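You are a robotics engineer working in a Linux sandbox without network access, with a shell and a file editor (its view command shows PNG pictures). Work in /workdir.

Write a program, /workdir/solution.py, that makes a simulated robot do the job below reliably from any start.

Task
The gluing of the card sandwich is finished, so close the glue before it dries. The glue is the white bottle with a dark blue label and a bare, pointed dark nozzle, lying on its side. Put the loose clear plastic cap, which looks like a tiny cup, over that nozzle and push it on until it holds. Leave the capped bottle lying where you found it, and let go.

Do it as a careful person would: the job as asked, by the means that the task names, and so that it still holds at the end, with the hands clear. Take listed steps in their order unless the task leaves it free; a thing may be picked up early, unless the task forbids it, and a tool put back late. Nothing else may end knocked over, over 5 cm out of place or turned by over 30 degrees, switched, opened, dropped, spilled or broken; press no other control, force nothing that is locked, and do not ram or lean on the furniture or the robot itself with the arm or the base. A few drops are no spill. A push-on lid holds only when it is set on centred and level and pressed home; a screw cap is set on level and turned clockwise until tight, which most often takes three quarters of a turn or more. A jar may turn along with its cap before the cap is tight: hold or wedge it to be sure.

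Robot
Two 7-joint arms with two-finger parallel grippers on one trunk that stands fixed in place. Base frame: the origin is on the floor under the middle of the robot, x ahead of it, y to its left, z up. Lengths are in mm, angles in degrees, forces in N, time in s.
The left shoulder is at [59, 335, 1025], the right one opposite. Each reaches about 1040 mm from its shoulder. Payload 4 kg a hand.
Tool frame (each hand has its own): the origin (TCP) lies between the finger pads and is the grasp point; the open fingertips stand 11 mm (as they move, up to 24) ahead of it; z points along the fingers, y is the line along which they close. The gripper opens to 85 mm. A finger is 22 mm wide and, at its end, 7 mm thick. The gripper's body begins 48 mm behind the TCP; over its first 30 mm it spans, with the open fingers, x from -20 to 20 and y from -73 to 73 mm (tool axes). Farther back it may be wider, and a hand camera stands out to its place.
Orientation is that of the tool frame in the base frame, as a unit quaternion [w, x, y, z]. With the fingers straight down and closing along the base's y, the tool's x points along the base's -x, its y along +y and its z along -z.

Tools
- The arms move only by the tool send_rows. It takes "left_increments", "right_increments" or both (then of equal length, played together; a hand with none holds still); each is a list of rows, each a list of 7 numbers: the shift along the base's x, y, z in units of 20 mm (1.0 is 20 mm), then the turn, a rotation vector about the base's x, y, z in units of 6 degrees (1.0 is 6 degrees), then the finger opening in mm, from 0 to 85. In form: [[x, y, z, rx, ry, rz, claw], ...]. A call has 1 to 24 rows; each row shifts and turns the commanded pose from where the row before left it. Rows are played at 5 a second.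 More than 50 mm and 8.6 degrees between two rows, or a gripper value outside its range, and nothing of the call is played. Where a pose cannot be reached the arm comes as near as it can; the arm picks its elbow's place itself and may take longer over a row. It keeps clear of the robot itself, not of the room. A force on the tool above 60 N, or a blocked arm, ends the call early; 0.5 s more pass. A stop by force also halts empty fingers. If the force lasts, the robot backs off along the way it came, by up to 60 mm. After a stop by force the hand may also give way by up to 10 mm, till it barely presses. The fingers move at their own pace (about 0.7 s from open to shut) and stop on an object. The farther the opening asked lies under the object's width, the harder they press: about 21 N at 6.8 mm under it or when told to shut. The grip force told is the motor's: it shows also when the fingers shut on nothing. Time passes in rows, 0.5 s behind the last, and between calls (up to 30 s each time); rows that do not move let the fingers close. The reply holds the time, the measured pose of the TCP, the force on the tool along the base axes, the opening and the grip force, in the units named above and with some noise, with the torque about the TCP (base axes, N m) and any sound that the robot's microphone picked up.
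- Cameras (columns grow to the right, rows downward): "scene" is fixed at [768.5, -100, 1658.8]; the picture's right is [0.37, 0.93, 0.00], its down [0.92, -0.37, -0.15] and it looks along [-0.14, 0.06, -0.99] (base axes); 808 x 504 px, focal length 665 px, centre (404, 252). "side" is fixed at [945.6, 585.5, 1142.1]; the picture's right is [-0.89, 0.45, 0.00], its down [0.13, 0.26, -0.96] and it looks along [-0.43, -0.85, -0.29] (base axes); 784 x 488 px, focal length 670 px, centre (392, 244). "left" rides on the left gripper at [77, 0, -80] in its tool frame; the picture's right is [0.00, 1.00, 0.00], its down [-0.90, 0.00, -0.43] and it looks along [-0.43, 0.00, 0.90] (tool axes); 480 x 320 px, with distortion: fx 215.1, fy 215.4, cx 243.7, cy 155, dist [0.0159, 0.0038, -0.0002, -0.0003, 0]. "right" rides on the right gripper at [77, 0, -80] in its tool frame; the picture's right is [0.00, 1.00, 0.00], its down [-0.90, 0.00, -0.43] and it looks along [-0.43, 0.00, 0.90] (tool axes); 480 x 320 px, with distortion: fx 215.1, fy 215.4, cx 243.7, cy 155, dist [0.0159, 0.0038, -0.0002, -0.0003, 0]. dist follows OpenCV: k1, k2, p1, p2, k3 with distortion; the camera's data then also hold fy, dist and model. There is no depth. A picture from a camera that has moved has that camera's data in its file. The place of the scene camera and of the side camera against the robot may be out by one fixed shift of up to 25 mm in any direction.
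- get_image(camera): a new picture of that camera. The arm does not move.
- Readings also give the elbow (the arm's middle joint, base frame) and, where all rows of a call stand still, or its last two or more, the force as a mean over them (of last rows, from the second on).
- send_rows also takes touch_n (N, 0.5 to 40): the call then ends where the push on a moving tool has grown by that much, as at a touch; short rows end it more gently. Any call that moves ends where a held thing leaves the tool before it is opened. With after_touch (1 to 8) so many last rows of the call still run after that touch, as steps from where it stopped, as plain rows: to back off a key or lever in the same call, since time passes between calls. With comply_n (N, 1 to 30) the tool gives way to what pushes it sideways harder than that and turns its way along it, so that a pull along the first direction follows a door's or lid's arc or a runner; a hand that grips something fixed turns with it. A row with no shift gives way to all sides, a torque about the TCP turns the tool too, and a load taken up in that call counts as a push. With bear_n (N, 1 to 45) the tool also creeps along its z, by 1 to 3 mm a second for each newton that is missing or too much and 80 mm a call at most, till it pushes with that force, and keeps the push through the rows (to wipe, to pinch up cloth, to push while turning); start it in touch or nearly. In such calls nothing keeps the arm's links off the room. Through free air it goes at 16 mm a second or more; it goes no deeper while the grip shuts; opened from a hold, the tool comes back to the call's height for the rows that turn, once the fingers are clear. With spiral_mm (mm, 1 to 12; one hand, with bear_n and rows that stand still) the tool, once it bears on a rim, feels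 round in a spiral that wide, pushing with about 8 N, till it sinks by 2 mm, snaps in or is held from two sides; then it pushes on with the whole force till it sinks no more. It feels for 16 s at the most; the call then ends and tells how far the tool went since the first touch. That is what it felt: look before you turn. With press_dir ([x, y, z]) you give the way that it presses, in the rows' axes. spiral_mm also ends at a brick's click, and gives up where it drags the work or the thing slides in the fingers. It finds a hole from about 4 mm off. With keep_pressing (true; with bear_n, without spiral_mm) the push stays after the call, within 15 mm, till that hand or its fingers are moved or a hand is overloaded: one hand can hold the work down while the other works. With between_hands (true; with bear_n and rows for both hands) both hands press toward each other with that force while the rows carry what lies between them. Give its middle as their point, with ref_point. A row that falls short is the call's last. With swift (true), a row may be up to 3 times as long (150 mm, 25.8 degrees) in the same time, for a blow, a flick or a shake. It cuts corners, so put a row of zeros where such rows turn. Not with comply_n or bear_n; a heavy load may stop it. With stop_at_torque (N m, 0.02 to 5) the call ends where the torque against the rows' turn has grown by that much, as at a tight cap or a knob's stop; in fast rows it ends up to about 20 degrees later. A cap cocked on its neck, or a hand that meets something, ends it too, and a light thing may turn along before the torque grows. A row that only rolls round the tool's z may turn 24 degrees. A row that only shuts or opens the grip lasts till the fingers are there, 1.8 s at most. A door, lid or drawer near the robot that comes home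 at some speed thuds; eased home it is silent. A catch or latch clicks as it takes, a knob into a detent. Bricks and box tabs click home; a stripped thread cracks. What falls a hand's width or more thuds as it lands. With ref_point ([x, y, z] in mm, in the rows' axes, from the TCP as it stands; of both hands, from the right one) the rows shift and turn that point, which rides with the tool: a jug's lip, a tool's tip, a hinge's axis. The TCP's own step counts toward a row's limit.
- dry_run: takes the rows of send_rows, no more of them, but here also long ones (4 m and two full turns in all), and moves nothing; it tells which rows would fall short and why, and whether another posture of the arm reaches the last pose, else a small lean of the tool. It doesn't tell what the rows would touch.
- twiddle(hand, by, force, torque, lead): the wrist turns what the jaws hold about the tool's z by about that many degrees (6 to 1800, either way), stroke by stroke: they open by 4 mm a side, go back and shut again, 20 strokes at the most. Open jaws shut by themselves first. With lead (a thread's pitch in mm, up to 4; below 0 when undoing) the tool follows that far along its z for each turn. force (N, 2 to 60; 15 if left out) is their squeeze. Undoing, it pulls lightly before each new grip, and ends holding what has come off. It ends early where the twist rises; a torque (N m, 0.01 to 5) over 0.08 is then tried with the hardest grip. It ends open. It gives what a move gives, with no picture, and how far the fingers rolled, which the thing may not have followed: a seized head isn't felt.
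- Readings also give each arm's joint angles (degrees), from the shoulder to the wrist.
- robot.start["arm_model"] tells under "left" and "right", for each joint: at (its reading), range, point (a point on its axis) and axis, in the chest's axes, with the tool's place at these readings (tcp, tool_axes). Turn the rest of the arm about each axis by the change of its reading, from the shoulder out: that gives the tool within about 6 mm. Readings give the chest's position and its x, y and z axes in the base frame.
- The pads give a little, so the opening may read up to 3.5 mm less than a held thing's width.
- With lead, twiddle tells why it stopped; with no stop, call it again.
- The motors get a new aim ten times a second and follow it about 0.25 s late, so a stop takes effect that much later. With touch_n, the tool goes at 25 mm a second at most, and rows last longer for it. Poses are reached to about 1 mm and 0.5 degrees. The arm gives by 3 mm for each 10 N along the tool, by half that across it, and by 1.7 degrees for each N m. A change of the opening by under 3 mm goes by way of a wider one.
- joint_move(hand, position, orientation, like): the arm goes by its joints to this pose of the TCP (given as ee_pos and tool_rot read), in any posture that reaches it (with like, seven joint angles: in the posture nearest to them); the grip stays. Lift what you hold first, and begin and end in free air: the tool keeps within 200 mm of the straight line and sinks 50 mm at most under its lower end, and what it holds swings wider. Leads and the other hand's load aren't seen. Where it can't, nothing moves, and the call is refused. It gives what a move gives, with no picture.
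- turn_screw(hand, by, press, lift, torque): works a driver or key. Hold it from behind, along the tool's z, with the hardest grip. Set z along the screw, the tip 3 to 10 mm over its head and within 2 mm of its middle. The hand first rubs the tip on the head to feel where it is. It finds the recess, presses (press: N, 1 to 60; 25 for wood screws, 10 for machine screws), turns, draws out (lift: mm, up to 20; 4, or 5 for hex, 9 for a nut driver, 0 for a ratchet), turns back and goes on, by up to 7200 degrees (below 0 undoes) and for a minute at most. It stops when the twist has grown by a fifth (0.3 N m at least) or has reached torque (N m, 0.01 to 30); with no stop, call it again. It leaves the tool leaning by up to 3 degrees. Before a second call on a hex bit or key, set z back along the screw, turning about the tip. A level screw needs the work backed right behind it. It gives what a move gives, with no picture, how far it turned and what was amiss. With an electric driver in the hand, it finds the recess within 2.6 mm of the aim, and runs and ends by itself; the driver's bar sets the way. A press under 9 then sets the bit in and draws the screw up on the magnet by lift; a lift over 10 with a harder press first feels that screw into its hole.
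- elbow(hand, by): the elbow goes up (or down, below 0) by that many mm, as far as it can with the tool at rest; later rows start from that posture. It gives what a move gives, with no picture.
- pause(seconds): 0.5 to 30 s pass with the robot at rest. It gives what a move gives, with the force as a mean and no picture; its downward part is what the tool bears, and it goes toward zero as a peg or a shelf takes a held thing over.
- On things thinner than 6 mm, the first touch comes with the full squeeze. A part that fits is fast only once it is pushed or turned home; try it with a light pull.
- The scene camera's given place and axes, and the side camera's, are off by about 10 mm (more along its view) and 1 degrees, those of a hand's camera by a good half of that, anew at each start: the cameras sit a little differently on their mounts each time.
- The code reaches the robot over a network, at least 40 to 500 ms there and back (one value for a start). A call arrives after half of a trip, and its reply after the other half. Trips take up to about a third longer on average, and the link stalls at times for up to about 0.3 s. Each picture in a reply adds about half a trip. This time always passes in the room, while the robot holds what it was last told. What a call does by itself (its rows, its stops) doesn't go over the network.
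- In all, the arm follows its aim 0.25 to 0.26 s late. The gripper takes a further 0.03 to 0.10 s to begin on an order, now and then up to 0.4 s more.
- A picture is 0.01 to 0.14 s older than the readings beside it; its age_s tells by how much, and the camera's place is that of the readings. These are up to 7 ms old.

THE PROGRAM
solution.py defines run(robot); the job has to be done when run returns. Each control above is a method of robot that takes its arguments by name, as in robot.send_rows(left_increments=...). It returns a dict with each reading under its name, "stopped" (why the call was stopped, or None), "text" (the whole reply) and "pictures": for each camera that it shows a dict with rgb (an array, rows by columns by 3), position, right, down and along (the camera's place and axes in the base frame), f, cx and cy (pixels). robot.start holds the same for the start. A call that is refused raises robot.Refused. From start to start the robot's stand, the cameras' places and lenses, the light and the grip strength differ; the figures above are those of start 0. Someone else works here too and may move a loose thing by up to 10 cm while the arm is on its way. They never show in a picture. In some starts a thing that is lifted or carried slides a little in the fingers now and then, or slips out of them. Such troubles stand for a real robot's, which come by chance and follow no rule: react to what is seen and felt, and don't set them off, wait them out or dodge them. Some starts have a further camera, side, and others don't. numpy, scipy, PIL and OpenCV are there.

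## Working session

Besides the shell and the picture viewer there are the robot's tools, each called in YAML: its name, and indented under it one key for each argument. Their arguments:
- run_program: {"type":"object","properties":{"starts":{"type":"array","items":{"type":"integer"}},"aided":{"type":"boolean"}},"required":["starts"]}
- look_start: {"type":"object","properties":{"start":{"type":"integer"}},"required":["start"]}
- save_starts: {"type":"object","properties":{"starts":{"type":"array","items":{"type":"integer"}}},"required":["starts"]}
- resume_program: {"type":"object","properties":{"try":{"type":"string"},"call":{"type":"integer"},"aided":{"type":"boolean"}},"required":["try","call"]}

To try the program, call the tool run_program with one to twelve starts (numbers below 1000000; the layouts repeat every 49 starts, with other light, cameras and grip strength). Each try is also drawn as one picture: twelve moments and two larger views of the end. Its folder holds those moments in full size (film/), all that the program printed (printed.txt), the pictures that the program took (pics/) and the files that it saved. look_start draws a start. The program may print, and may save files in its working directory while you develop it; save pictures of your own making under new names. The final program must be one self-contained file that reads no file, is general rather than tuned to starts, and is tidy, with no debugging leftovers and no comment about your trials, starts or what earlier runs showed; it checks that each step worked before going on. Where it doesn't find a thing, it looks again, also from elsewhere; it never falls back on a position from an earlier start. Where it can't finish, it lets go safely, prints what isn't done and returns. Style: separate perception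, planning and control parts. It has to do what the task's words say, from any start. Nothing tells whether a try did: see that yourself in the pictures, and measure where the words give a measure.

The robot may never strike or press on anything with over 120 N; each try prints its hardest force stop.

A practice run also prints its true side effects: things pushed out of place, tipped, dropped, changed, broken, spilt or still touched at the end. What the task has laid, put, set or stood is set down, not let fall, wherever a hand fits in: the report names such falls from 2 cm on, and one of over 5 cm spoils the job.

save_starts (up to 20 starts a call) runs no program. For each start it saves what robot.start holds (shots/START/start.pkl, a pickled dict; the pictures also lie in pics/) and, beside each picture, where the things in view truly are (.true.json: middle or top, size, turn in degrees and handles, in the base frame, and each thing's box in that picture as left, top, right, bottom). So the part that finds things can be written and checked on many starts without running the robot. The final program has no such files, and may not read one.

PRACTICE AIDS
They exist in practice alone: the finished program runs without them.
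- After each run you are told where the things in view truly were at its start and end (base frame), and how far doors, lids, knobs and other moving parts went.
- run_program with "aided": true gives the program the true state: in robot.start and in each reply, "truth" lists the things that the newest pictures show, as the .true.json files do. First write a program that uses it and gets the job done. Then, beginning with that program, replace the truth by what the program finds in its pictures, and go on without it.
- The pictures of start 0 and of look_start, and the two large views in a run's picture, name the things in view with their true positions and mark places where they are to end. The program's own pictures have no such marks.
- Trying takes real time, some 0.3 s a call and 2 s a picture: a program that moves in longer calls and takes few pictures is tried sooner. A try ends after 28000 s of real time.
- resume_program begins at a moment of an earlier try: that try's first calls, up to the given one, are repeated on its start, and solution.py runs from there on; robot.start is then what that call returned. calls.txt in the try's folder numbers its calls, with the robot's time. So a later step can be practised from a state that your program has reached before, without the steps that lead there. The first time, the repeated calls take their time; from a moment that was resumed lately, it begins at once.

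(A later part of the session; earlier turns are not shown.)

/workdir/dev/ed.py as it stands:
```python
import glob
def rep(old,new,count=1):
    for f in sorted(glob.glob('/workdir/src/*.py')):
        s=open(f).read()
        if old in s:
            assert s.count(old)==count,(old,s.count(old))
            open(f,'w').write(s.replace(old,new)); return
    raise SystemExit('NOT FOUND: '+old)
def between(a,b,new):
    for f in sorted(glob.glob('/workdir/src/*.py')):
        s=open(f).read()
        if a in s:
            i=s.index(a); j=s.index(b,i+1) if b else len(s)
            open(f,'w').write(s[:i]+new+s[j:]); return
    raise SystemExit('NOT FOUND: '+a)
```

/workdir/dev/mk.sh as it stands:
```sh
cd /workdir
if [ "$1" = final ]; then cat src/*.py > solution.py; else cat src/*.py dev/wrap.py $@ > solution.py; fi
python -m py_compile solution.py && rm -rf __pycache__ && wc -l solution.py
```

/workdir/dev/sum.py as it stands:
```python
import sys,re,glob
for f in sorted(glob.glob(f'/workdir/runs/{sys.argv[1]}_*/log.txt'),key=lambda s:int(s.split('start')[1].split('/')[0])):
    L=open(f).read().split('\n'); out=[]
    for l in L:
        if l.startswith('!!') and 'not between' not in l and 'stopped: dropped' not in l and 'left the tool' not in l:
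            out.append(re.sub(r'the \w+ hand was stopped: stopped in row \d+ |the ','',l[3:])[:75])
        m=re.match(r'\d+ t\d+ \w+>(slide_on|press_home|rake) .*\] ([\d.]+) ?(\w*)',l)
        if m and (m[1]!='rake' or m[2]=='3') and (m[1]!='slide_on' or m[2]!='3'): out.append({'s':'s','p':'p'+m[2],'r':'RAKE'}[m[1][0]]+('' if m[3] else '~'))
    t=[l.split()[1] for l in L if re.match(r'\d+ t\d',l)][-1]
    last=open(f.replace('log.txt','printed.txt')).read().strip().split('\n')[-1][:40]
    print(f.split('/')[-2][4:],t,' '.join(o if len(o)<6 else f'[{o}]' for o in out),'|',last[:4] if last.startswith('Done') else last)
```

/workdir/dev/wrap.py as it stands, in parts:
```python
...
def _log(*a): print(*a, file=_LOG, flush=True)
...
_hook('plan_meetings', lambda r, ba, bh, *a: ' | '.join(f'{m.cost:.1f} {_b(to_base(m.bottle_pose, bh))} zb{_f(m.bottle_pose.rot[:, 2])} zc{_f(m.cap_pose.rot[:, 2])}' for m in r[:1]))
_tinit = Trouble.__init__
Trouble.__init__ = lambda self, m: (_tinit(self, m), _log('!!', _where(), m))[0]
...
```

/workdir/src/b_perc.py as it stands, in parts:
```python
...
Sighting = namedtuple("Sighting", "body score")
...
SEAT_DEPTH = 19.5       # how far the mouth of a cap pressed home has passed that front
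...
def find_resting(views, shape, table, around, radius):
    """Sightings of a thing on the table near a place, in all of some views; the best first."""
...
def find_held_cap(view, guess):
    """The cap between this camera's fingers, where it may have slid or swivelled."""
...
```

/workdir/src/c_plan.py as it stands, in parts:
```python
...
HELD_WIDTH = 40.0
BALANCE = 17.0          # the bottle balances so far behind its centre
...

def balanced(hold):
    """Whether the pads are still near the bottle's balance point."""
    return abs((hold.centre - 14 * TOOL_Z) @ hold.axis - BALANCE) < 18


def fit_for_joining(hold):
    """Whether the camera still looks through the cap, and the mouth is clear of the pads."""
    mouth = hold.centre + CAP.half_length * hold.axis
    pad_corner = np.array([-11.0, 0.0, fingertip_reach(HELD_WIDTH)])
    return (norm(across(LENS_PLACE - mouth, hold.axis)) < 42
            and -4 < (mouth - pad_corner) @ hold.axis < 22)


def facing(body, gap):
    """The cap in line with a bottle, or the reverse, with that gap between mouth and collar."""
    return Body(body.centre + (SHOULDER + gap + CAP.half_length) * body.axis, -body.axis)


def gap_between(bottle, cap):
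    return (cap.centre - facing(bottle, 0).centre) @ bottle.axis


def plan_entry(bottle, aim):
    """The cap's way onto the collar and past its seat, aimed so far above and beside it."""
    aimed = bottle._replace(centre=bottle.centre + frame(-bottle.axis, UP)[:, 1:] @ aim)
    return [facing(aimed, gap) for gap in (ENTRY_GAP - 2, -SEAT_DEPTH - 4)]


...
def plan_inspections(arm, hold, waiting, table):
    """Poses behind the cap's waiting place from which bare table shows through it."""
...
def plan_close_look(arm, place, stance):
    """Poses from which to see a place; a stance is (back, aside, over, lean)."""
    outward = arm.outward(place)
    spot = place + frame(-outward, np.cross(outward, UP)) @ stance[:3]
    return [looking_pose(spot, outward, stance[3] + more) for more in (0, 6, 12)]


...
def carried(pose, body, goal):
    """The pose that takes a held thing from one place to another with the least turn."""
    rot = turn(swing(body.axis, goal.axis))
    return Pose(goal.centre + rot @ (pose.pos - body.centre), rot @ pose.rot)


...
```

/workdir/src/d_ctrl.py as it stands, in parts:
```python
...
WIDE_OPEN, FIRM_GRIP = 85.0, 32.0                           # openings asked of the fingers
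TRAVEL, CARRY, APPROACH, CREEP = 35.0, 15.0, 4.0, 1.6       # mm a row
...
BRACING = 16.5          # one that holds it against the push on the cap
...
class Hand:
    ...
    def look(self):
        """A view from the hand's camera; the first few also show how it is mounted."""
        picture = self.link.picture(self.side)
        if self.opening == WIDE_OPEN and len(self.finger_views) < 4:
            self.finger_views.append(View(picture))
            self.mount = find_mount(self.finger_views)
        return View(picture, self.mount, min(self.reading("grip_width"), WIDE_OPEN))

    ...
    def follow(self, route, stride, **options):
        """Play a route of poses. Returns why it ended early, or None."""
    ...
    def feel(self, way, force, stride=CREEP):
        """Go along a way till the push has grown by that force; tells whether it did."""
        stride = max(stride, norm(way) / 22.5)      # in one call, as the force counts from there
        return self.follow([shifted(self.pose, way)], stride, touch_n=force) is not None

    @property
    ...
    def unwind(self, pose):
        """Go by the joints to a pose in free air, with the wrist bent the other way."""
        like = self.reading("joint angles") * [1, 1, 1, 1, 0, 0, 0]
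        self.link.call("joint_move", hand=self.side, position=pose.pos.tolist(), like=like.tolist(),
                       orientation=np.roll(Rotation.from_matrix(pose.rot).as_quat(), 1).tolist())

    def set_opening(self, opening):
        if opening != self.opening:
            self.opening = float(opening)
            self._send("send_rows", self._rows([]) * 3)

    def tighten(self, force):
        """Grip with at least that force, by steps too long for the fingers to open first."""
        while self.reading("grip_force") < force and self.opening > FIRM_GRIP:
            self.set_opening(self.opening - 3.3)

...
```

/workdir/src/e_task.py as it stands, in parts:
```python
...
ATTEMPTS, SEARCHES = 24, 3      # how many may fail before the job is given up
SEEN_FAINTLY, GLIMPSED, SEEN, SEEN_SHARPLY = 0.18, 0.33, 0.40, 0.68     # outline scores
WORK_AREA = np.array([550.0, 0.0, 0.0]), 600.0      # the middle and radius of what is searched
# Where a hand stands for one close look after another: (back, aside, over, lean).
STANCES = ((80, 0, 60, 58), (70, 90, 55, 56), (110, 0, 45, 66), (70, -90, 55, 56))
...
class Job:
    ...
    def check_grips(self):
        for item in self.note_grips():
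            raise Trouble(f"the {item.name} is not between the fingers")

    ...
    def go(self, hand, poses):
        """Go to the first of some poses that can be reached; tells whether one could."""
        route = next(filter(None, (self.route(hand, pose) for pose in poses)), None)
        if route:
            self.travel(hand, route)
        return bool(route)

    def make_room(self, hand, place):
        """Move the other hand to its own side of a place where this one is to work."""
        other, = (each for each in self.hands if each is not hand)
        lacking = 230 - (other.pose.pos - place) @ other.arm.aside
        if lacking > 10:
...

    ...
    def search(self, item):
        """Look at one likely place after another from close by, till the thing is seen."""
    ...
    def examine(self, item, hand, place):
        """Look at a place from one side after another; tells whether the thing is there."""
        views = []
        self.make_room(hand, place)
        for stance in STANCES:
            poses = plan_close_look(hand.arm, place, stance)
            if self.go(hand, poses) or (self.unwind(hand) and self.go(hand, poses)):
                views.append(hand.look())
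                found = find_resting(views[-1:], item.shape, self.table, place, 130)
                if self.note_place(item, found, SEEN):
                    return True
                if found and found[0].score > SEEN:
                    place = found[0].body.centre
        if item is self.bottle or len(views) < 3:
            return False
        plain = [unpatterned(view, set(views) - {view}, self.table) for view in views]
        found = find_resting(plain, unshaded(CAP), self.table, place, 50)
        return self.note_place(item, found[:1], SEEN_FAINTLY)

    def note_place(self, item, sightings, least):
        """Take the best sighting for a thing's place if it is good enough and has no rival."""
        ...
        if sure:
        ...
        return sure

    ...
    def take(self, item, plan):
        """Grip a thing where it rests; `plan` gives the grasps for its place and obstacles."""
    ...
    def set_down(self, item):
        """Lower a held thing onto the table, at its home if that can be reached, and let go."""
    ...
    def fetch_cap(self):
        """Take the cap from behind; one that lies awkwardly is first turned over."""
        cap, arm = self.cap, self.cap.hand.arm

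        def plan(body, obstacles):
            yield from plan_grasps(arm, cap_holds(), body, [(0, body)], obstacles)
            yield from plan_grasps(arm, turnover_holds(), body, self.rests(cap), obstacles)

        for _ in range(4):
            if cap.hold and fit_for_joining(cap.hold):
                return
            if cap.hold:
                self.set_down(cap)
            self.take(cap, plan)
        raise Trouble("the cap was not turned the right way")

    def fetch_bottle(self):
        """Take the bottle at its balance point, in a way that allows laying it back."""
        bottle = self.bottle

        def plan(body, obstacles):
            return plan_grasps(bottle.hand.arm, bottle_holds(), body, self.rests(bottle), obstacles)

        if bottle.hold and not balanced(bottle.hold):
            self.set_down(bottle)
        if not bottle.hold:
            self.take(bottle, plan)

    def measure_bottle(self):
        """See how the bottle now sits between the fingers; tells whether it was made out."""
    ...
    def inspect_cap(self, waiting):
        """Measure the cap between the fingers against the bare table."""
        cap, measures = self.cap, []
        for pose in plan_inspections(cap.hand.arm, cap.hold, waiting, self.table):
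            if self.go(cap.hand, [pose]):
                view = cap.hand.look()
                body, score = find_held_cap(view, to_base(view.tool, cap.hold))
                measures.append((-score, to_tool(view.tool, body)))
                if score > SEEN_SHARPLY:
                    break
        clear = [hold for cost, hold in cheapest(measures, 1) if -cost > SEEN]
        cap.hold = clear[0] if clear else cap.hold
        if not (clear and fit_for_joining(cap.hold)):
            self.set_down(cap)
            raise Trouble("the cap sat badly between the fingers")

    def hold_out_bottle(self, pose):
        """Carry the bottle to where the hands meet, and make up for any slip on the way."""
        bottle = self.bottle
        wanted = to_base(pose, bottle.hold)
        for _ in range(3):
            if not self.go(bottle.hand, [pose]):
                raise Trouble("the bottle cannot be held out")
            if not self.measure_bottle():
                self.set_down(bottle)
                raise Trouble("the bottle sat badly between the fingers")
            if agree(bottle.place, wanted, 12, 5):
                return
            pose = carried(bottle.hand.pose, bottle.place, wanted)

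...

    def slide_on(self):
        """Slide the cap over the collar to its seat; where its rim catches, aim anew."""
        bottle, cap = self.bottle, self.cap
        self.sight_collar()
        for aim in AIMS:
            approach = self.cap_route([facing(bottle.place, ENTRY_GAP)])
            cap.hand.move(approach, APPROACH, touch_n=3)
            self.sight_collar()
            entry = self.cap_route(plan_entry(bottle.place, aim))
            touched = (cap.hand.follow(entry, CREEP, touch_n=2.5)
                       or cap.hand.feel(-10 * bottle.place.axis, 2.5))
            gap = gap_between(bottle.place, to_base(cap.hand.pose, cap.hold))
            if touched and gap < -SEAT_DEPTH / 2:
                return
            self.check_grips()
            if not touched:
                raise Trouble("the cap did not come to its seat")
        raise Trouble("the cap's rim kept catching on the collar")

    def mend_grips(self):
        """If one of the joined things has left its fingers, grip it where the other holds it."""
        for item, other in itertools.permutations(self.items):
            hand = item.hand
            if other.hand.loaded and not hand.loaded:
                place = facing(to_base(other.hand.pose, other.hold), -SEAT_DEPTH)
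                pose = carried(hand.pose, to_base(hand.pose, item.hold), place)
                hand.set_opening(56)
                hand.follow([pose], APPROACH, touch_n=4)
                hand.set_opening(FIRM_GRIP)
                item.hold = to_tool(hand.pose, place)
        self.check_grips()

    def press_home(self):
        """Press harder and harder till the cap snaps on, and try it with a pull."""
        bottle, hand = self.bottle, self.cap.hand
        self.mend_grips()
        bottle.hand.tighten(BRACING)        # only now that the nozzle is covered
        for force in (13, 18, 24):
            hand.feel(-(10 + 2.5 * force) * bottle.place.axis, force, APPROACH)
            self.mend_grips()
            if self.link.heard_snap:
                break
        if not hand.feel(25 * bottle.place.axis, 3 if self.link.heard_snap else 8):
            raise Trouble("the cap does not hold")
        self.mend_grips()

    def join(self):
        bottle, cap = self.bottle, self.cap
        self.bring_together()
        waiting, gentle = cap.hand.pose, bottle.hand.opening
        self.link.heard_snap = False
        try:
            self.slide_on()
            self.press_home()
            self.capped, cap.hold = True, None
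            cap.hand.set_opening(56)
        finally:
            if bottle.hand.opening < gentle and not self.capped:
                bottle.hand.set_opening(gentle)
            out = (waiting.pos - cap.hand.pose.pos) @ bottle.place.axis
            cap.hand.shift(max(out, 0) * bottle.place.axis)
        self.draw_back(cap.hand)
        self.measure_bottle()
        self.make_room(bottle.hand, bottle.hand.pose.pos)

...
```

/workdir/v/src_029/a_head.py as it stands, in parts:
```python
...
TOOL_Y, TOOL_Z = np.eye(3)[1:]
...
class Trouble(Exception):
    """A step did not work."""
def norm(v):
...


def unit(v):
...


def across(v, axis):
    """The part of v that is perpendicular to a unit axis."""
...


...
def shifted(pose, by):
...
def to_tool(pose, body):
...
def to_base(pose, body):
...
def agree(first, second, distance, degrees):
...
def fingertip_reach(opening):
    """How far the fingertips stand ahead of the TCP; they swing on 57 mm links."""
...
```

```bash
cd /workdir && cat runs/0[23]*/log.txt | grep -o "stopped.*" | sed 's/[0-9.]\+/N/g' | sort | uniq -c | sort -rn | head -20; cat dev/x_drop.py dev/x_weak.py
```

```text
    189 stopped in row N (left hand): the force on the tool changed by as much as was asked; the commanded pose now lies on the row's line, as far along as the tool got  
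     50 stopped in row N (right hand): the force on the tool changed by as much as was asked; the commanded pose now lies on the row's line, as far along as the tool got  
     38 stopped in row N (left hand): the force on the tool changed by as much as was asked; the commanded pose now lies on the row's line, as far along as the tool got snap 
     31 stopped: dropped
     11 stopped: stopped in row N (left hand): the held thing left the tool; the commanded pose is now the measured one
     11 stopped in row N (right hand): the held thing left the tool; the commanded pose is now the measured one  
     11 stopped in row N (left hand): the held thing left the tool; the commanded pose is now the measured one  
     11 stopped in row N (left hand): the force on the tool changed by as much as was asked (hand on the other arm); the commanded pose now lies on the row's line, as far along as the tool got  
      8 stopped: stopped in row N (right hand): the held thing left the tool; the commanded pose is now the measured one
      1 stopped: stopped in row N (left hand): the force on the tool changed by as much as was asked (hand on the other arm); the commanded pose now lies on the row's line, as far along as the tool got
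      1 stopped in row N (right hand): the arm was blocked (hand on the other arm); the commanded pose is now the measured one  
      1 stopped in row N (left hand): the force on the tool changed by as much as was asked; the commanded pose now lies on the row's line, as far along as the tool got snap SHORT


# ---- development: let things fall at random moments of a carry ----
_rng = np.random.default_rng(int(_time.time() * 1000) % 2 ** 32)
_left = {'left': _rng.integers(1, 3), 'right': _rng.integers(0, 3)}
_call2 = Link.call
def _dropping(self, tool, **kw):
    if tool == 'send_rows' and 'touch_n' not in kw:
        h = 'left' if 'left_increments' in kw else 'right'; rows = kw[h + '_increments']
        if _left[h] and len(rows) > 5 and rows[0][6] < 40 and self.readings[h + '_grip_force'] > 2 and self.readings[h + '_grip_width'] > 34 and _rng.random() < len(rows) / (20 if h == 'left' else 70):
            _left[h] -= 1; k = _rng.integers(2, len(rows) - 1)
            _log('!! DROP', h, _where())
            _call2(self, tool, **{h + '_increments': rows[:k] + [r[:6] + [46.0] for r in rows[k:k + 2]]})
            r = _call2(self, tool, **{h + '_increments': [[0] * 6 + [rows[0][6]]] * 2})
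            r['stopped'] = 'dropped'; return r
    return _call2(self, tool, **kw)
Link.call = _dropping


# ---- development: press with too weak a grip on the bottle ----
Hand.tighten = lambda self, force: None
```

```bash
cd /workdir && ls runs | grep 1146; grep -h "press_home\|mend" runs/03[0-2]_start1146/log.txt | sed 's/stopped in row \([0-9]*\) ([a-z]* hand): the force on the tool changed by as much as was asked/STOP\1/; s/; the commanded.*got//' | cut -c1-220 | head -20; echo; grep -h "press_home\|mend" runs/033_start3/log.txt runs/033_start4/log.txt| sed 's/stopped in row \([0-9]*\) ([a-z]* hand): the force on the tool changed by as much as was asked/STOP\1/; s/; the commanded.*got//' | cut -c1-220; echo; grep -h "press_home\|join>slide_on" runs/02[5-6]_*/log.txt | sed 's/stopped in row \([0-9]*\) ([a-z]* hand): the force on the tool changed by as much as was asked/STOP\1/; s/; the commanded.*got//' | cut -c1-160 | head -60
```

```text
029_start1146
030_start1146
031_start1146
032_start1146
033_start1146

59 t103 join>press_home L n12 (790.5 -49.0 809.4) F(1.4 -1.3 -1.0) ask32.0 w40.2 g37.6 og6.5 j[80, 24, -23, -134] 13 STOP12  
60 t107 join>press_home L n15 (807.5 -89.4 801.1) F(-10.2 12.6 4.3) ask32.0 w40.2 g36.8 og5.8 j[72, 21, -17, -133] 18  snap 
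61 t111 join>press_home L n17 (801.3 -72.3 801.6) F(-1.8 2.1 0.5) ask32.0 w40.2 g37.3 og5.1 j[75, 21, -20, -133] 3   
!! join>press_home the cap does not hold
147 t214 join>press_home L n12 (834.4 -55.5 808.6) F(-3.4 7.0 1.1) ask32.0 w40.2 g37.2 og6.3 j[72, 27, -24, -143] 13   
148 t216 join>press_home L n15 (845.9 -85.2 803.6) F(0.0 0.7 -0.1) ask32.0 w40.2 g37.1 og6.4 j[65, 27, -19, -145] 18 STOP11  
149 t219 join>press_home L n19 (857.8 -110.3 797.4) F(0.2 0.2 -0.3) ask32.0 w40.2 g37.7 og6.4 j[58, 26, -13, -144] 24 STOP13  
150 t223 join>press_home L n17 (851.9 -85.1 798.9) F(0.2 0.6 -0.6) ask32.0 w40.2 g37.4 og6.1 j[63, 26, -17, -143] 8   
!! join>press_home the cap does not hold
218 t308 join>press_home L n12 (833.0 -60.9 808.8) F(-0.2 4.9 -0.2) ask32.0 w40.2 g37.9 og4.5 j[70, 11, -14, -133] 13   
219 t310 join>press_home L n15 (840.5 -76.7 805.9) F(0.9 0.9 0.4) ask32.0 w40.2 g37.0 og3.4 j[66, 10, -12, -132] 18 stopped in row 7 (right hand): the held thing left the tool; the commanded pose is now the measured one 
220 t313 join>press_home L n19 (853.4 -101.8 799.0) F(-0.2 0.4 -0.5) ask32.0 w40.2 g37.2 og2.6 j[58, 8, -7, -131] 24 STOP13 (hand on the other arm)  
221 t315 join>press_home L n17 (850.7 -94.9 800.3) F(-0.3 0.4 -0.6) ask32.0 w40.2 g37.9 og3.0 j[60, 8, -8, -131] 8 stopped in row 7 (right hand): the held thing left the tool; the commanded pose is now the measured one  
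75 t129 join>press_home L n12 (739.6 -48.2 810.7) F(-2.1 7.5 0.2) ask32.0 w39.6 g32.2 og7.1 j[85, 43, -19, -133] 13   
76 t132 join>press_home L n15 (746.0 -81.3 805.8) F(-0.3 -0.1 0.5) ask32.0 w39.6 g31.6 og7.6 j[81, 40, -17, -134] 18 STOP12 snap 
77 t133 join>press_home L n17 (745.5 -78.5 806.5) F(-1.7 -1.0 -0.1) ask32.0 w39.6 g32.6 og7.4 j[81, 40, -17, -134] 3 STOP4  

139 t246 join>slide_on L n11 (808.9 -5.6 817.3) F(0.4 -1.1 -1.1) ask32.0 w40.4 g37.6 og6.0 j[83, 2, -25, -103] 3   
141 t250 join>slide_on L n21 (817.8 -27.3 814.8) F(1.1 0.9 0.0) ask32.0 w40.4 g37.4 og6.3 j[78, 2, -23, -105] 2.5 STOP19  
143 t254 join>press_home L n12 (824.8 -42.9 812.0) F(0.9 -0.7 0.7) ask32.0 w40.4 g37.1 og24.6 j[75, 0, -21, -104] 13 STOP8  
144 t257 join>press_home L n15 (832.4 -62.7 808.0) F(0.0 1.7 -0.5) ask32.0 w40.4 g37.0 og24.3 j[71, -3, -18, -103] 18 STOP10 snap 
145 t258 join>press_home L n17 (831.8 -59.7 808.5) F(0.0 0.5 -1.0) ask32.0 w40.4 g36.9 og24.2 j[71, -2, -18, -102] 3 STOP4  
152 t304 join>slide_on L n11 (746.4 7.8 818.7) F(-0.4 -0.5 -0.8) ask32.0 w40.4 g32.1 og4.8 j[80, -17, 6, -40] 3   
154 t308 join>slide_on L n21 (746.7 -15.8 815.6) F(0.8 -0.1 -1.0) ask32.0 w40.4 g32.3 og5.5 j[78, -18, 5, -40] 2.5 STOP19  
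156 t312 join>press_home L n12 (750.1 -32.6 812.2) F(-1.4 0.1 -0.5) ask32.0 w40.4 g32.3 og20.8 j[77, -19, 4, -41] 13 STOP9 snap 
157 t314 join>press_home L n17 (749.8 -30.3 812.4) F(0.2 -0.3 0.4) ask32.0 w40.4 g32.1 og21.2 j[77, -19, 4, -41] 3 STOP4  grep: runs/03[0-2]_start1146/log.txt: No such file or directory
```

```bash
cd /workdir && ls runs/029_start1146 runs/030_start1146 runs/032_start1146; cat runs/032_start1146/printed.txt | tail -5; for r in 020 021 022 023 024 025 026 027 028; do ls -d runs/${r}_* | wc -l; done; grep -h "press_home\|join>slide_on.*2.5" runs/02[0-8]_*/log.txt | sed 's/stopped in row \([0-9]*\) ([a-z]* hand): the force on the tool changed by as much as was asked/STOP\1/; s/; the commanded.*got//; s/ j\[.*\]//' | cut -c1-160 | head -50
```

```text
runs/029_start1146:
calls.txt
film
film.png
pics
printed.txt
solution.py

runs/030_start1146:
calls.txt
film
film.png
pics
printed.txt
solution.py

runs/032_start1146:
calls.txt
film
film.png
pics
printed.txt
solution.py
{'stopped': 'stopped in row 11 (right hand): the held thing left the tool; the commanded pose is now the measured one', 'left_ee_pos': [741.5, -120.3, 808.4], 'left_contact_force': [0.9, -0.6, -1.6], 'left_torque': [0.04, 0.02, 0.03], 'left_grip_width': 39.9, 'left_grip_force': 20.9, 'right_ee_pos': [752.9, -179.1, 825.0], 'right_contact_force': [0.1, -1.2, -0.1], 'right_torque': [0.01, 0.01, -0.03], 'right_grip_width': 35.3, 'right_grip_force': 0.2, 'heard': 'snap'}
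[('glue bottle', [760.0, -180.0, 791.0], 8.0, 81), ('clear glue cap', [749.0, -128.0, 800.0], 7.0, 80)]
[('glue bottle', [760.0, -180.0, 791.0], 8.0, 81), ('clear glue cap', [749.0, -128.0, 799.0], 7.0, 81)]
1
1
8
12
8
1
2
8
1
47 t131 join>slide_on L n21 (742.7 -57.5 817.8) F(-0.4 0.5 1.1) ask32.0 w40.3 g29.5 og4.6 2.5 STOP10  
50 t138 join>slide_on L n21 (742.5 -72.1 816.3) F(-0.2 1.3 -0.3) ask32.0 w40.3 g28.7 og5.4 2.5 STOP18  
52 t143 join>press_home L n12 (744.7 -90.4 812.9) F(-0.5 -0.4 0.5) ask32.0 w40.3 g28.7 og19.0 13 STOP10 snap 
53 t145 join>press_home L n17 (744.7 -87.6 812.8) F(0.0 -1.6 -0.3) ask32.0 w40.3 g29.1 og19.0 3 STOP5  
200 t423 join>slide_on L n21 (789.6 -54.1 819.4) F(0.5 0.2 0.0) ask32.0 w39.9 g39.7 og6.0 2.5 STOP10  
203 t428 join>slide_on L n21 (790.0 -55.5 817.6) F(-0.2 0.8 0.6) ask32.0 w39.9 g40.2 og6.2 2.5 STOP10  
206 t433 join>slide_on L n21 (789.8 -57.1 817.0) F(1.1 1.3 0.1) ask32.0 w39.9 g39.9 og5.9 2.5 STOP11  
209 t438 join>slide_on L n21 (791.4 -58.6 815.6) F(-0.3 2.3 -0.3) ask32.0 w39.9 g40.0 og5.8 2.5 STOP11  
212 t443 join>slide_on L n21 (792.1 -60.8 815.9) F(0.2 0.4 0.4) ask32.0 w39.9 g39.4 og6.4 2.5 STOP11  
213 t444 join>slide_on L n4 (792.5 -51.3 817.2) F(-0.3 0.2 -0.4) ask32.0 w39.9 g39.6 og6.4 3   
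215 t448 join>slide_on L n22 (791.1 -62.4 813.6) F(0.1 0.4 -0.3) ask32.0 w39.9 g40.3 og5.3 2.5 STOP11  
218 t453 join>slide_on L n21 (793.0 -64.1 814.0) F(0.3 0.6 0.5) ask32.0 w39.9 g39.6 og6.7 2.5 STOP10  
221 t458 join>slide_on L n21 (792.8 -65.7 812.0) F(0.0 0.7 0.0) ask32.0 w39.9 g39.9 og5.9 2.5 STOP10  
239 t480 join>slide_on L n21 (789.5 -53.1 819.6) F(0.0 1.3 1.2) ask32.0 w39.9 g39.4 og5.8 2.5 STOP11  
242 t485 join>slide_on L n21 (790.9 -54.3 818.5) F(0.2 1.0 0.0) ask32.0 w39.9 g39.4 og6.9 2.5 STOP11  
245 t490 join>slide_on L n20 (790.7 -56.9 818.0) F(-1.0 0.9 0.1) ask32.0 w39.9 g39.5 og5.6 2.5 STOP10  
248 t495 join>slide_on L n21 (792.0 -59.1 815.9) F(-0.6 0.7 -0.1) ask32.0 w39.9 g40.4 og5.6 2.5 STOP11  
251 t502 join>slide_on L n21 (793.0 -74.5 814.3) F(0.7 0.2 -1.4) ask32.0 w39.9 g40.1 og6.5 2.5 STOP19  
253 t507 join>press_home L n12 (796.4 -91.6 811.3) F(-0.8 0.6 -1.2) ask32.0 w39.9 g39.7 og22.2 13 STOP10 snap 
254 t508 join>press_home L n17 (796.4 -89.6 811.1) F(0.5 -1.5 -0.7) ask32.0 w39.9 g39.8 og22.6 3 STOP4  
119 t212 join>slide_on L n20 (742.7 -62.6 815.9) F(0.4 0.6 -0.4) ask32.0 w40.5 g31.9 og4.7 2.5 STOP18  
121 t216 join>press_home L n12 (745.6 -80.3 811.5) F(0.3 0.4 -0.5) ask32.0 w40.5 g32.0 og18.3 13 STOP9 snap 
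122 t218 join>press_home L n17 (745.2 -77.8 812.1) F(-0.5 -0.9 -0.6) ask32.0 w40.5 g32.1 og18.1 3 STOP5  
175 t241 join>slide_on L n21 (783.1 30.9 810.9) F(0.6 0.3 0.2) ask32.0 w39.6 g18.3 og5.5 2.5 STOP18  
177 t245 join>press_home L n12 (789.9 11.6 807.9) F(-0.2 -0.4 0.1) ask32.0 w39.6 g18.0 og13.2 13 STOP9 snap 
178 t247 join>press_home L n17 (788.8 15.0 808.1) F(0.0 -0.4 -0.1) ask32.0 w39.6 g17.3 og13.8 3 STOP5  
125 t197 join>slide_on L n21 (800.2 -16.2 820.3) F(-0.5 0.1 -0.9) ask32.0 w39.9 g23.8 og6.9 2.5 STOP8  
128 t201 join>slide_on L n21 (801.2 -18.5 819.8) F(-0.4 0.0 0.1) ask32.0 w39.9 g23.9 og6.5 2.5 STOP8  
148 t222 join>slide_on L n21 (803.1 -28.5 821.1) F(-0.3 0.5 -0.8) ask32.0 w39.9 g23.6 og7.1 2.5 STOP18  
150 t226 join>press_home L n12 (815.6 -43.2 814.4) F(0.9 -0.9 -1.3) ask32.0 w39.9 g23.5 og15.2 13 STOP9 snap 
151 t227 join>press_home L n17 (814.8 -41.4 814.4) F(-0.6 -0.8 -0.3) ask32.0 w39.9 g23.3 og15.5 3 STOP3  
124 t217 join>slide_on L n21 (742.5 -15.2 819.7) F(-0.3 1.1 0.3) ask32.0 w40.3 g21.0 og7.5 2.5 STOP17  
126 t221 join>press_home L n12 (746.3 -33.8 815.4) F(0.3 -0.4 -0.2) ask32.0 w40.3 g21.0 og12.9 13 STOP10 snap 
127 t223 join>press_home L n17 (745.8 -31.0 815.9) F(1.1 -0.6 -0.7) ask32.0 w40.3 g20.8 og12.7 3 STOP5  
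166 t237 join>slide_on L n21 (784.8 -19.2 819.5) F(0.2 0.4 1.0) ask32.0 w39.7 g27.7 og5.6 2.5 STOP18  
168 t241 join>press_home L n12 (790.3 -35.8 815.3) F(-0.7 1.7 -0.5) ask32.0 w39.7 g27.4 og17.2 13 STOP9  
169 t244 join>press_home L n15 (799.3 -59.3 808.3) F(0.3 -0.1 -1.8) ask32.0 w39.7 g27.2 og18.0 18 STOP11 snap 
170 t245 join>press_home L n17 (798.5 -56.8 809.5) F(-0.1 0.5 -1.4) ask32.0 w39.7 g28.0 og18.0 3 STOP4  
131 t201 join>slide_on L n22 (818.5 -18.3 819.2) F(0.2 0.8 0.2) ask32.0 w39.8 g27.0 og5.0 2.5 STOP17  
133 t205 join>press_home L n12 (825.2 -35.6 815.8) F(1.7 -0.1 -0.3) ask32.0 w39.8 g26.8 og17.7 13 STOP9 snap 
134 t206 join>press_home L n17 (824.3 -34.8 815.9) F(0.8 1.1 -0.3) ask32.0 w39.8 g27.0 og18.0 3 STOP3  
54 t117 join>slide_on L n21 (792.8 -70.9 819.6) F(-0.3 0.4 0.3) ask32.0 w39.9 g35.3 og5.6 2.5 STOP19  
56 t121 join>press_home L n12 (795.3 -89.3 815.1) F(-0.3 -0.2 -0.6) ask32.0 w39.9 g35.8 og23.2 13 STOP9 snap 
57 t123 join>press_home L n17 (795.5 -86.8 815.3) F(-0.2 -0.3 -0.2) ask32.0 w39.9 g35.4 og23.3 3 STOP4  
45 t123 join>slide_on L n22 (740.5 -63.7 819.7) F(0.5 0.0 -0.1) ask32.0 w40.1 g34.2 og5.0 2.5 STOP19  
47 t127 join>press_home L n12 (743.9 -81.8 816.8) F(-0.6 0.6 -0.1) ask32.0 w40.1 g34.5 og22.8 13 STOP9 snap 
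48 t129 join>press_home L n17 (743.8 -79.1 816.0) F(1.0 -1.5 -0.5) ask32.0 w40.1 g33.4 og22.8 3 STOP4  
56 t117 join>slide_on L n11 (778.2 55.4 820.9) F(0.1 -1.1 1.2) ask32.0 w39.8 g28.2 og5.7 3   
58 t120 join>slide_on L n21 (777.9 45.4 819.6) F(-0.3 1.0 0.9) ask32.0 w39.8 g28.0 og5.5 2.5 STOP10  
61 t126 join>slide_on L n21 (781.1 30.4 816.9) F(0.5 0.5 -0.4) ask32.0 w39.8 g28.1 og5.7 2.5 STOP18  
```

```bash
cd /workdir && cat > /tmp/e1.py <<'EOF'
from ed import *
rep('''        return self.follow([shifted(self.pose, way)], stride, touch_n=force) is not None
''','''        return "force" in (self.follow([shifted(self.pose, way)], stride, touch_n=force) or "")
''')
rep('''SEEN_FAINTLY, GLIMPSED, SEEN, SEEN_SHARPLY = 0.18, 0.33, 0.40, 0.68     # outline scores
''','''# The least scores of outlines.
SEEN_FAINTLY, SEEN_TWICE, GLIMPSED, SEEN, SEEN_SHARPLY = 0.18, 0.22, 0.33, 0.40, 0.68
''')
between('''        views = []
        self.make_room(hand, place)''','''        if item is self.bottle or len(views) < 3''','''        views, hints = [], []
        self.make_room(hand, place)
        for stance in STANCES:
            poses = plan_close_look(hand.arm, place, stance)
            if self.go(hand, poses) or (self.unwind(hand) and self.go(hand, poses)):
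                views.append(hand.look())
                found = find_resting(views[-1:], item.shape, self.table, place, 130)
                if not found or found[0].score < SEEN_TWICE:
                    continue
                again = any(agree(found[0].body, hint, 4, 15) for hint in hints)
                if self.note_place(item, found, SEEN_TWICE if again else SEEN):
                    return True
                hints.append(found[0].body)
                place = found[0].body.centre if found[0].score > SEEN else place
''')
between('''        for _ in range(4):
            if cap.hold and fit_for_joining''','''    def fetch_bottle''','''        for _ in range(4):
            if cap.hold and fit_for_joining(cap.hold):
                return
            if cap.hold:
                self.set_down(cap)
            if not cap.untouched:
                self.search(cap)
            if norm(cap.place.centre - self.bottle.place.centre) < 130:
                self.fetch_bottle()         # it would lie in the hand's way
            self.take(cap, plan)
        raise Trouble("the cap was not turned the right way")

''')
rep('''        if bottle.hold and not balanced(bottle.hold):
            self.set_down(bottle)
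''','')
between('''        cap, measures = self.cap, []''','''    def hold_out_bottle''','''        cap, best = self.cap, Sighting(self.cap.hold, SEEN)
        poses = plan_inspections(cap.hand.arm, cap.hold, waiting, self.table)
        for pose, enough in zip(poses, np.linspace(SEEN_SHARPLY, SEEN, len(poses))):
            if self.go(cap.hand, [pose]):
                view = cap.hand.look()
                body, score = find_held_cap(view, to_base(view.tool, cap.hold))
                if score > best.score:
                    best = Sighting(to_tool(view.tool, body), score)
                if best.score > enough:
                    break
        cap.hold = best.body
        if not (best.score > SEEN and fit_for_joining(cap.hold)):
            self.set_down(cap)
            raise Trouble("the cap sat badly between the fingers")

''')
rep('''            if not self.measure_bottle():
''','''            if not (self.measure_bottle() and secure(bottle.hold)):
''')
between('''def balanced(hold):''','''def fit_for_joining''','''def secure(hold):
    """Whether the pads are still near the bottle's balance point, and reach past its axis."""
    outward = unit(across(TOOL_Z, hold.axis))
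    pad_corner = np.array([11 * np.sign(outward[0]), 0.0, fingertip_reach(HELD_WIDTH)])
    return (abs((hold.centre - 14 * TOOL_Z) @ hold.axis - BALANCE) < 18
            and (pad_corner - hold.centre) @ outward > 3)


''')
rep('''            gap = gap_between(bottle.place, to_base(cap.hand.pose, cap.hold))
            if touched and gap < -SEAT_DEPTH / 2:
''','''            if touched and self.depth() > SEAT_DEPTH / 2:
''')
rep('''    def slide_on(self):
''','''    def depth(self):
        """How far the cap's mouth has passed the collar's front, by where the hands are."""
        cap, bottle = (to_base(item.hand.pose, item.hold) for item in self.items)
        return (facing(bottle, 0).centre - cap.centre) @ bottle.axis

    def slide_on(self):
''')
between('''def gap_between(bottle, cap):''','''def plan_entry''','')
between('''    def mend_grips(self):''','''    def join(self):''','''    def mend_grips(self):
        """Grip anew a thing that has left its fingers but sticks to the other; tells if one had."""
        loose = [(item, other) for item, other in itertools.permutations(self.items)
                 if other.hand.loaded and not item.hand.loaded]
        for item, other in loose:
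            hand, place = item.hand, facing(to_base(other.hand.pose, other.hold), -SEAT_DEPTH)
            pose = carried(hand.pose, to_base(hand.pose, item.hold), place)
            hand.set_opening(56)
            hand.follow([pose], APPROACH, touch_n=4)
            hand.set_opening(FIRM_GRIP)
            item.hold = to_tool(hand.pose, place)
        self.check_grips()
        return bool(loose)

    def press_home(self):
        """Press harder and harder till the cap snaps on."""
        self.mend_grips()
        self.bottle.hand.tighten(BRACING)       # only now that the nozzle is covered
        for force in (13, 18, 24):
            if self.depth() > SEAT_DEPTH + 18:
                raise Trouble("the grips gave way under the push")
            self.cap.hand.feel(-(10 + 2.5 * force) * self.bottle.place.axis, force, APPROACH)
            self.mend_grips()
            if self.link.heard_snap:
                return

    def cap_holds(self):
        """Whether the cap stands a pull; a light one will do if it was heard to snap."""
        for _ in range(3):
            held = self.cap.hand.feel(40 * self.bottle.place.axis, 3 if self.link.heard_snap else 8)
            if not self.mend_grips():
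                break
        return held

''')
rep('''            self.press_home()
''','''            self.press_home()
            if not self.stands_pull():
                raise Trouble("the cap does not hold")
''')
rep("def cap_holds(self):","def stands_pull(self):")
EOF
PYTHONPATH=dev python /tmp/e1.py && sh dev/mk.sh && awk 'length>100' src/*.py
```

```text
1574 solution.py
```

```bash
cd /workdir && cat > /tmp/e2.py <<'EOF'
from ed import *
between('''    def press_home(self):''','''    def stands_pull''','''    def press_home(self):
        """Press harder and harder, till the cap snaps on or the grips give way."""
        self.mend_grips()
        self.bottle.hand.tighten(BRACING)       # only now that the nozzle is covered
        for force in (13, 18, 24):
            self.cap.hand.feel(-(10 + 2.5 * force) * self.bottle.place.axis, force, APPROACH)
            self.mend_grips()
            if self.link.heard_snap or self.depth() > SEAT_DEPTH + 18:
                return

''')
EOF
PYTHONPATH=dev python /tmp/e2.py && sed -i 's/(slide_on|press_home|rake)/(slide_on|press_home|stands_pull|rake)/; s/{.s.:.s.,.p.:.p.+m\[2\],.r.:.RAKE.}\[m\[1\]\[0\]\]/{"sl":"s","pr":"p"+m[2],"st":"u"+m[2],"ra":"RAKE"}[m[1][:2]]/' dev/sum.py && python - <<'EOF'
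s=open('/workdir/dev/wrap.py').read()
s=s.replace("_tinit = Trouble.__init__","""_dep = Job.depth
Job.depth = lambda self: (lambda d: (_log(f'  depth {d:.1f}'), d)[1])(_dep(self))
_sec = secure
def secure(hold):
    o = unit(across(TOOL_Z, hold.axis)); c = np.array([11 * np.sign(o[0]), 0.0, fingertip_reach(HELD_WIDTH)])
    _log(f'  secure off {(hold.centre - 14 * TOOL_Z) @ hold.axis - BALANCE:.1f} past {(c - hold.centre) @ o:.1f}'); return _sec(hold)
_tinit = Trouble.__init__""",1)
open('/workdir/dev/wrap.py','w').write(s)
EOF
sh dev/mk.sh
```

```text
1578 solution.py
```

run_program:
  starts: [1146,1247,33,3,136,843]
  aided: true

```text
start 1146: the program ran to its end; ended at 231 s after 119 calls; force stops 0; side effects: none; picture: runs/034_start1146/film.png
truly, at the start (base frame, mm): glue bottle middle [741.0, -213.0, 779.0], turned 155.0 degrees; clear glue cap middle [770.0, 100.0, 779.0], turned -90.0 degrees
truly, at the end (base frame, mm): glue bottle middle [741.0, -213.0, 780.0], turned 156.0 degrees; clear glue cap middle [719.0, -262.0, 781.0], turned 156.0 degrees
truly, parts that move: inner tile bottom flap turns from 180 (shut) to 0 (open) degrees: 12.1 at the start, 12.1 to 12.1 on the way, 12.1 at the end; inner tile right flap turns from 180 (shut) to 0 (open) degrees: 28.1 at the start, 28.1 to 28.1 on the way, 28.1 at the end; outer tile bottom flap turns from 180 (shut) to 0 (open) degrees: 10.1 at the start, 10.1 to 10.1 on the way, 10.1 at the end; inner tile left flap turns from 180 (shut) to 0 (open) degrees: 16.1 at the start, 16.1 to 16.1 on the way, 16.1 at the end; outer tile right flap turns from 180 (shut) to 0 (open) degrees: 14.1 at the start, 14.1 to 14.1 on the way, 14.1 at the end; outer tile left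 flap turns from 180 (shut) to 0 (open) degrees: 9.1 at the start, 9.1 to 9.1 on the way, 9.1 at the end; inner tile top flap turns from 180 (shut) to 0 (open) degrees: 34.1 at the start, 34.1 to 34.1 on the way, 34.1 at the end
Trouble: the bottle is not between the fingers.
Done: the glue is closed and lies where it was found.

start 1247: the program ran to its end; ended at 304 s after 180 calls; force stops 0; side effects: none; picture: runs/034_start1247/film.png
truly, at the start (base frame, mm): glue bottle middle [741.0, -163.0, 779.0], turned 155.0 degrees; clear glue cap middle [770.0, 150.0, 779.0], turned -90.0 degrees
truly, at the end (base frame, mm): glue bottle middle [741.0, -168.0, 780.0], turned 156.0 degrees; clear glue cap middle [719.0, -217.0, 781.0], turned 158.0 degrees
truly, parts that move: inner tile bottom flap turns from 180 (shut) to 0 (open) degrees: 12.1 at the start, 12.1 to 12.1 on the way, 12.1 at the end; inner tile right flap turns from 180 (shut) to 0 (open) degrees: 28.1 at the start, 28.1 to 28.1 on the way, 28.1 at the end; outer tile bottom flap turns from 180 (shut) to 0 (open) degrees: 10.1 at the start, 10.1 to 10.1 on the way, 10.1 at the end; inner tile left flap turns from 180 (shut) to 0 (open) degrees: 16.1 at the start, 16.1 to 16.1 on the way, 16.1 at the end; outer tile right flap turns from 180 (shut) to 0 (open) degrees: 14.1 at the start, 14.1 to 14.1 on the way, 14.1 at the end; outer tile left flap turns from 180 (shut) to 0 (open) degrees: 9.1 at the start, 9.1 to 9.1 on the way, 9.1 at the end; inner tile top flap turns from 180 (shut) to 0 (open) degrees: 34.1 at the start, 34.1 to 34.1 on the way, 34.1 at the end
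Trouble: the cap is not between the fingers.
Trouble: the cap is not between the fingers.
Done: the glue is closed and lies where it was found.

start 33: the program ran to its end; ended at 176 s after 99 calls; force stops 0; side effects: none; picture: runs/034_start33/film.png
truly, at the start (base frame, mm): glue bottle middle [841.0, -163.0, 779.0], turned 155.0 degrees
truly, at the end (base frame, mm): glue bottle middle [839.0, -161.0, 780.0], turned 159.0 degrees; clear glue cap middle [820.0, -211.0, 781.0], turned 159.0 degrees
truly, parts that move: inner tile bottom flap turns from 180 (shut) to 0 (open) degrees: 12.1 at the start, 12.1 to 12.1 on the way, 12.1 at the end; inner tile right flap turns from 180 (shut) to 0 (open) degrees: 28.1 at the start, 28.1 to 28.1 on the way, 28.1 at the end; outer tile bottom flap turns from 180 (shut) to 0 (open) degrees: 10.1 at the start, 10.1 to 10.1 on the way, 10.1 at the end; inner tile left flap turns from 180 (shut) to 0 (open) degrees: 16.1 at the start, 16.1 to 16.1 on the way, 16.1 at the end; outer tile right flap turns from 180 (shut) to 0 (open) degrees: 14.1 at the start, 14.1 to 14.1 on the way, 14.1 at the end; outer tile left flap turns from 180 (shut) to 0 (open) degrees: 9.1 at the start, 9.1 to 9.1 on the way, 9.1 at the end; inner tile top flap turns from 180 (shut) to 0 (open) degrees: 34.1 at the start, 34.1 to 34.1 on the way, 34.1 at the end
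Done: the glue is closed and lies where it was found.

start 3: the program ran to its end; ended at 164 s after 100 calls; force stops 0; side effects: none; picture: runs/034_start3/film.png
truly, at the start (base frame, mm): glue bottle middle [841.0, -163.0, 779.0], turned 155.0 degrees; clear glue cap middle [870.0, 150.0, 779.0], turned -90.0 degrees
truly, at the end (base frame, mm): glue bottle middle [844.0, -163.0, 780.0], turned 155.0 degrees; clear glue cap middle [822.0, -211.0, 781.0], turned 155.0 degrees
truly, parts that move: inner tile bottom flap turns from 180 (shut) to 0 (open) degrees: 12.1 at the start, 12.1 to 12.1 on the way, 12.1 at the end; inner tile right flap turns from 180 (shut) to 0 (open) degrees: 28.1 at the start, 28.1 to 28.1 on the way, 28.1 at the end; outer tile bottom flap turns from 180 (shut) to 0 (open) degrees: 10.1 at the start, 10.1 to 10.1 on the way, 10.1 at the end; inner tile left flap turns from 180 (shut) to 0 (open) degrees: 16.1 at the start, 16.1 to 16.1 on the way, 16.1 at the end; outer tile right flap turns from 180 (shut) to 0 (open) degrees: 14.1 at the start, 14.1 to 14.1 on the way, 14.1 at the end; outer tile left flap turns from 180 (shut) to 0 (open) degrees: 9.1 at the start, 9.1 to 9.1 on the way, 9.1 at the end; inner tile top flap turns from 180 (shut) to 0 (open) degrees: 34.1 at the start, 34.1 to 34.1 on the way, 34.1 at the end
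Done: the glue is closed and lies where it was found.

start 136: the program ran to its end; ended at 420 s after 273 calls; force stops 0; side effects: none; picture: runs/034_start136/film.png
truly, at the start (base frame, mm): glue bottle middle [741.0, -163.0, 779.0], turned 155.0 degrees; clear glue cap middle [770.0, 150.0, 779.0], turned -90.0 degrees
truly, at the end (base frame, mm): glue bottle middle [747.0, -165.0, 780.0], turned 157.0 degrees; clear glue cap middle [726.0, -214.0, 781.0], turned 157.0 degrees
truly, parts that move: inner tile bottom flap turns from 180 (shut) to 0 (open) degrees: 12.1 at the start, 12.1 to 12.1 on the way, 12.1 at the end; inner tile right flap turns from 180 (shut) to 0 (open) degrees: 28.1 at the start, 28.1 to 28.1 on the way, 28.1 at the end; outer tile bottom flap turns from 180 (shut) to 0 (open) degrees: 10.1 at the start, 10.1 to 10.1 on the way, 10.1 at the end; inner tile left flap turns from 180 (shut) to 0 (open) degrees: 16.1 at the start, 16.1 to 16.1 on the way, 16.1 at the end; outer tile right flap turns from 180 (shut) to 0 (open) degrees: 14.1 at the start, 14.1 to 14.1 on the way, 14.1 at the end; outer tile left flap turns from 180 (shut) to 0 (open) degrees: 9.1 at the start, 9.1 to 9.1 on the way, 9.1 at the end; inner tile top flap turns from 180 (shut) to 0 (open) degrees: 34.1 at the start, 34.1 to 34.1 on the way, 34.1 at the end; outer tile top flap turns from 180 (shut) to 0 (open) degrees: 30.1 at the start, 30.1 to 30.1 on the way, 30.1 at the end
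Trouble: the cap's rim kept catching on the collar.
Trouble: the cap's rim kept catching on the collar.
Trouble: the cap's rim kept catching on the collar.
Trouble: the left hand was stopped: stopped in row 4 (left hand): the force on the tool changed by as much as was asked; the commanded pose now lies on the row's line, as far along as the tool got.
Trouble: the cap's rim kept catching on the collar.
Done: the glue is closed and lies where it was found.

start 843: the program ran to its end; ended at 184 s after 86 calls; force stops 0; side effects: none; picture: runs/034_start843/film.png
truly, at the start (base frame, mm): glue bottle middle [741.0, -163.0, 779.0], turned 155.0 degrees; clear glue cap middle [770.0, 150.0, 779.0], turned -90.0 degrees
truly, at the end (base frame, mm): glue bottle middle [759.0, -168.0, 780.0], turned 159.0 degrees; clear glue cap middle [740.0, -218.0, 781.0], turned 159.0 degrees
truly, parts that move: inner tile bottom flap turns from 180 (shut) to 0 (open) degrees: 12.1 at the start, 12.1 to 12.1 on the way, 12.1 at the end; inner tile right flap turns from 180 (shut) to 0 (open) degrees: 28.1 at the start, 28.1 to 28.1 on the way, 28.1 at the end; outer tile bottom flap turns from 180 (shut) to 0 (open) degrees: 10.1 at the start, 10.1 to 10.1 on the way, 10.1 at the end; inner tile left flap turns from 180 (shut) to 0 (open) degrees: 16.1 at the start, 16.1 to 16.1 on the way, 16.1 at the end; outer tile right flap turns from 180 (shut) to 0 (open) degrees: 14.1 at the start, 14.1 to 14.1 on the way, 14.1 at the end; outer tile left flap turns from 180 (shut) to 0 (open) degrees: 9.1 at the start, 9.1 to 9.1 on the way, 9.1 at the end; inner tile top flap turns from 180 (shut) to 0 (open) degrees: 34.1 at the start, 34.1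 to 34.1 on the way, 34.1 at the end
Done: the glue is closed and lies where it was found.
```

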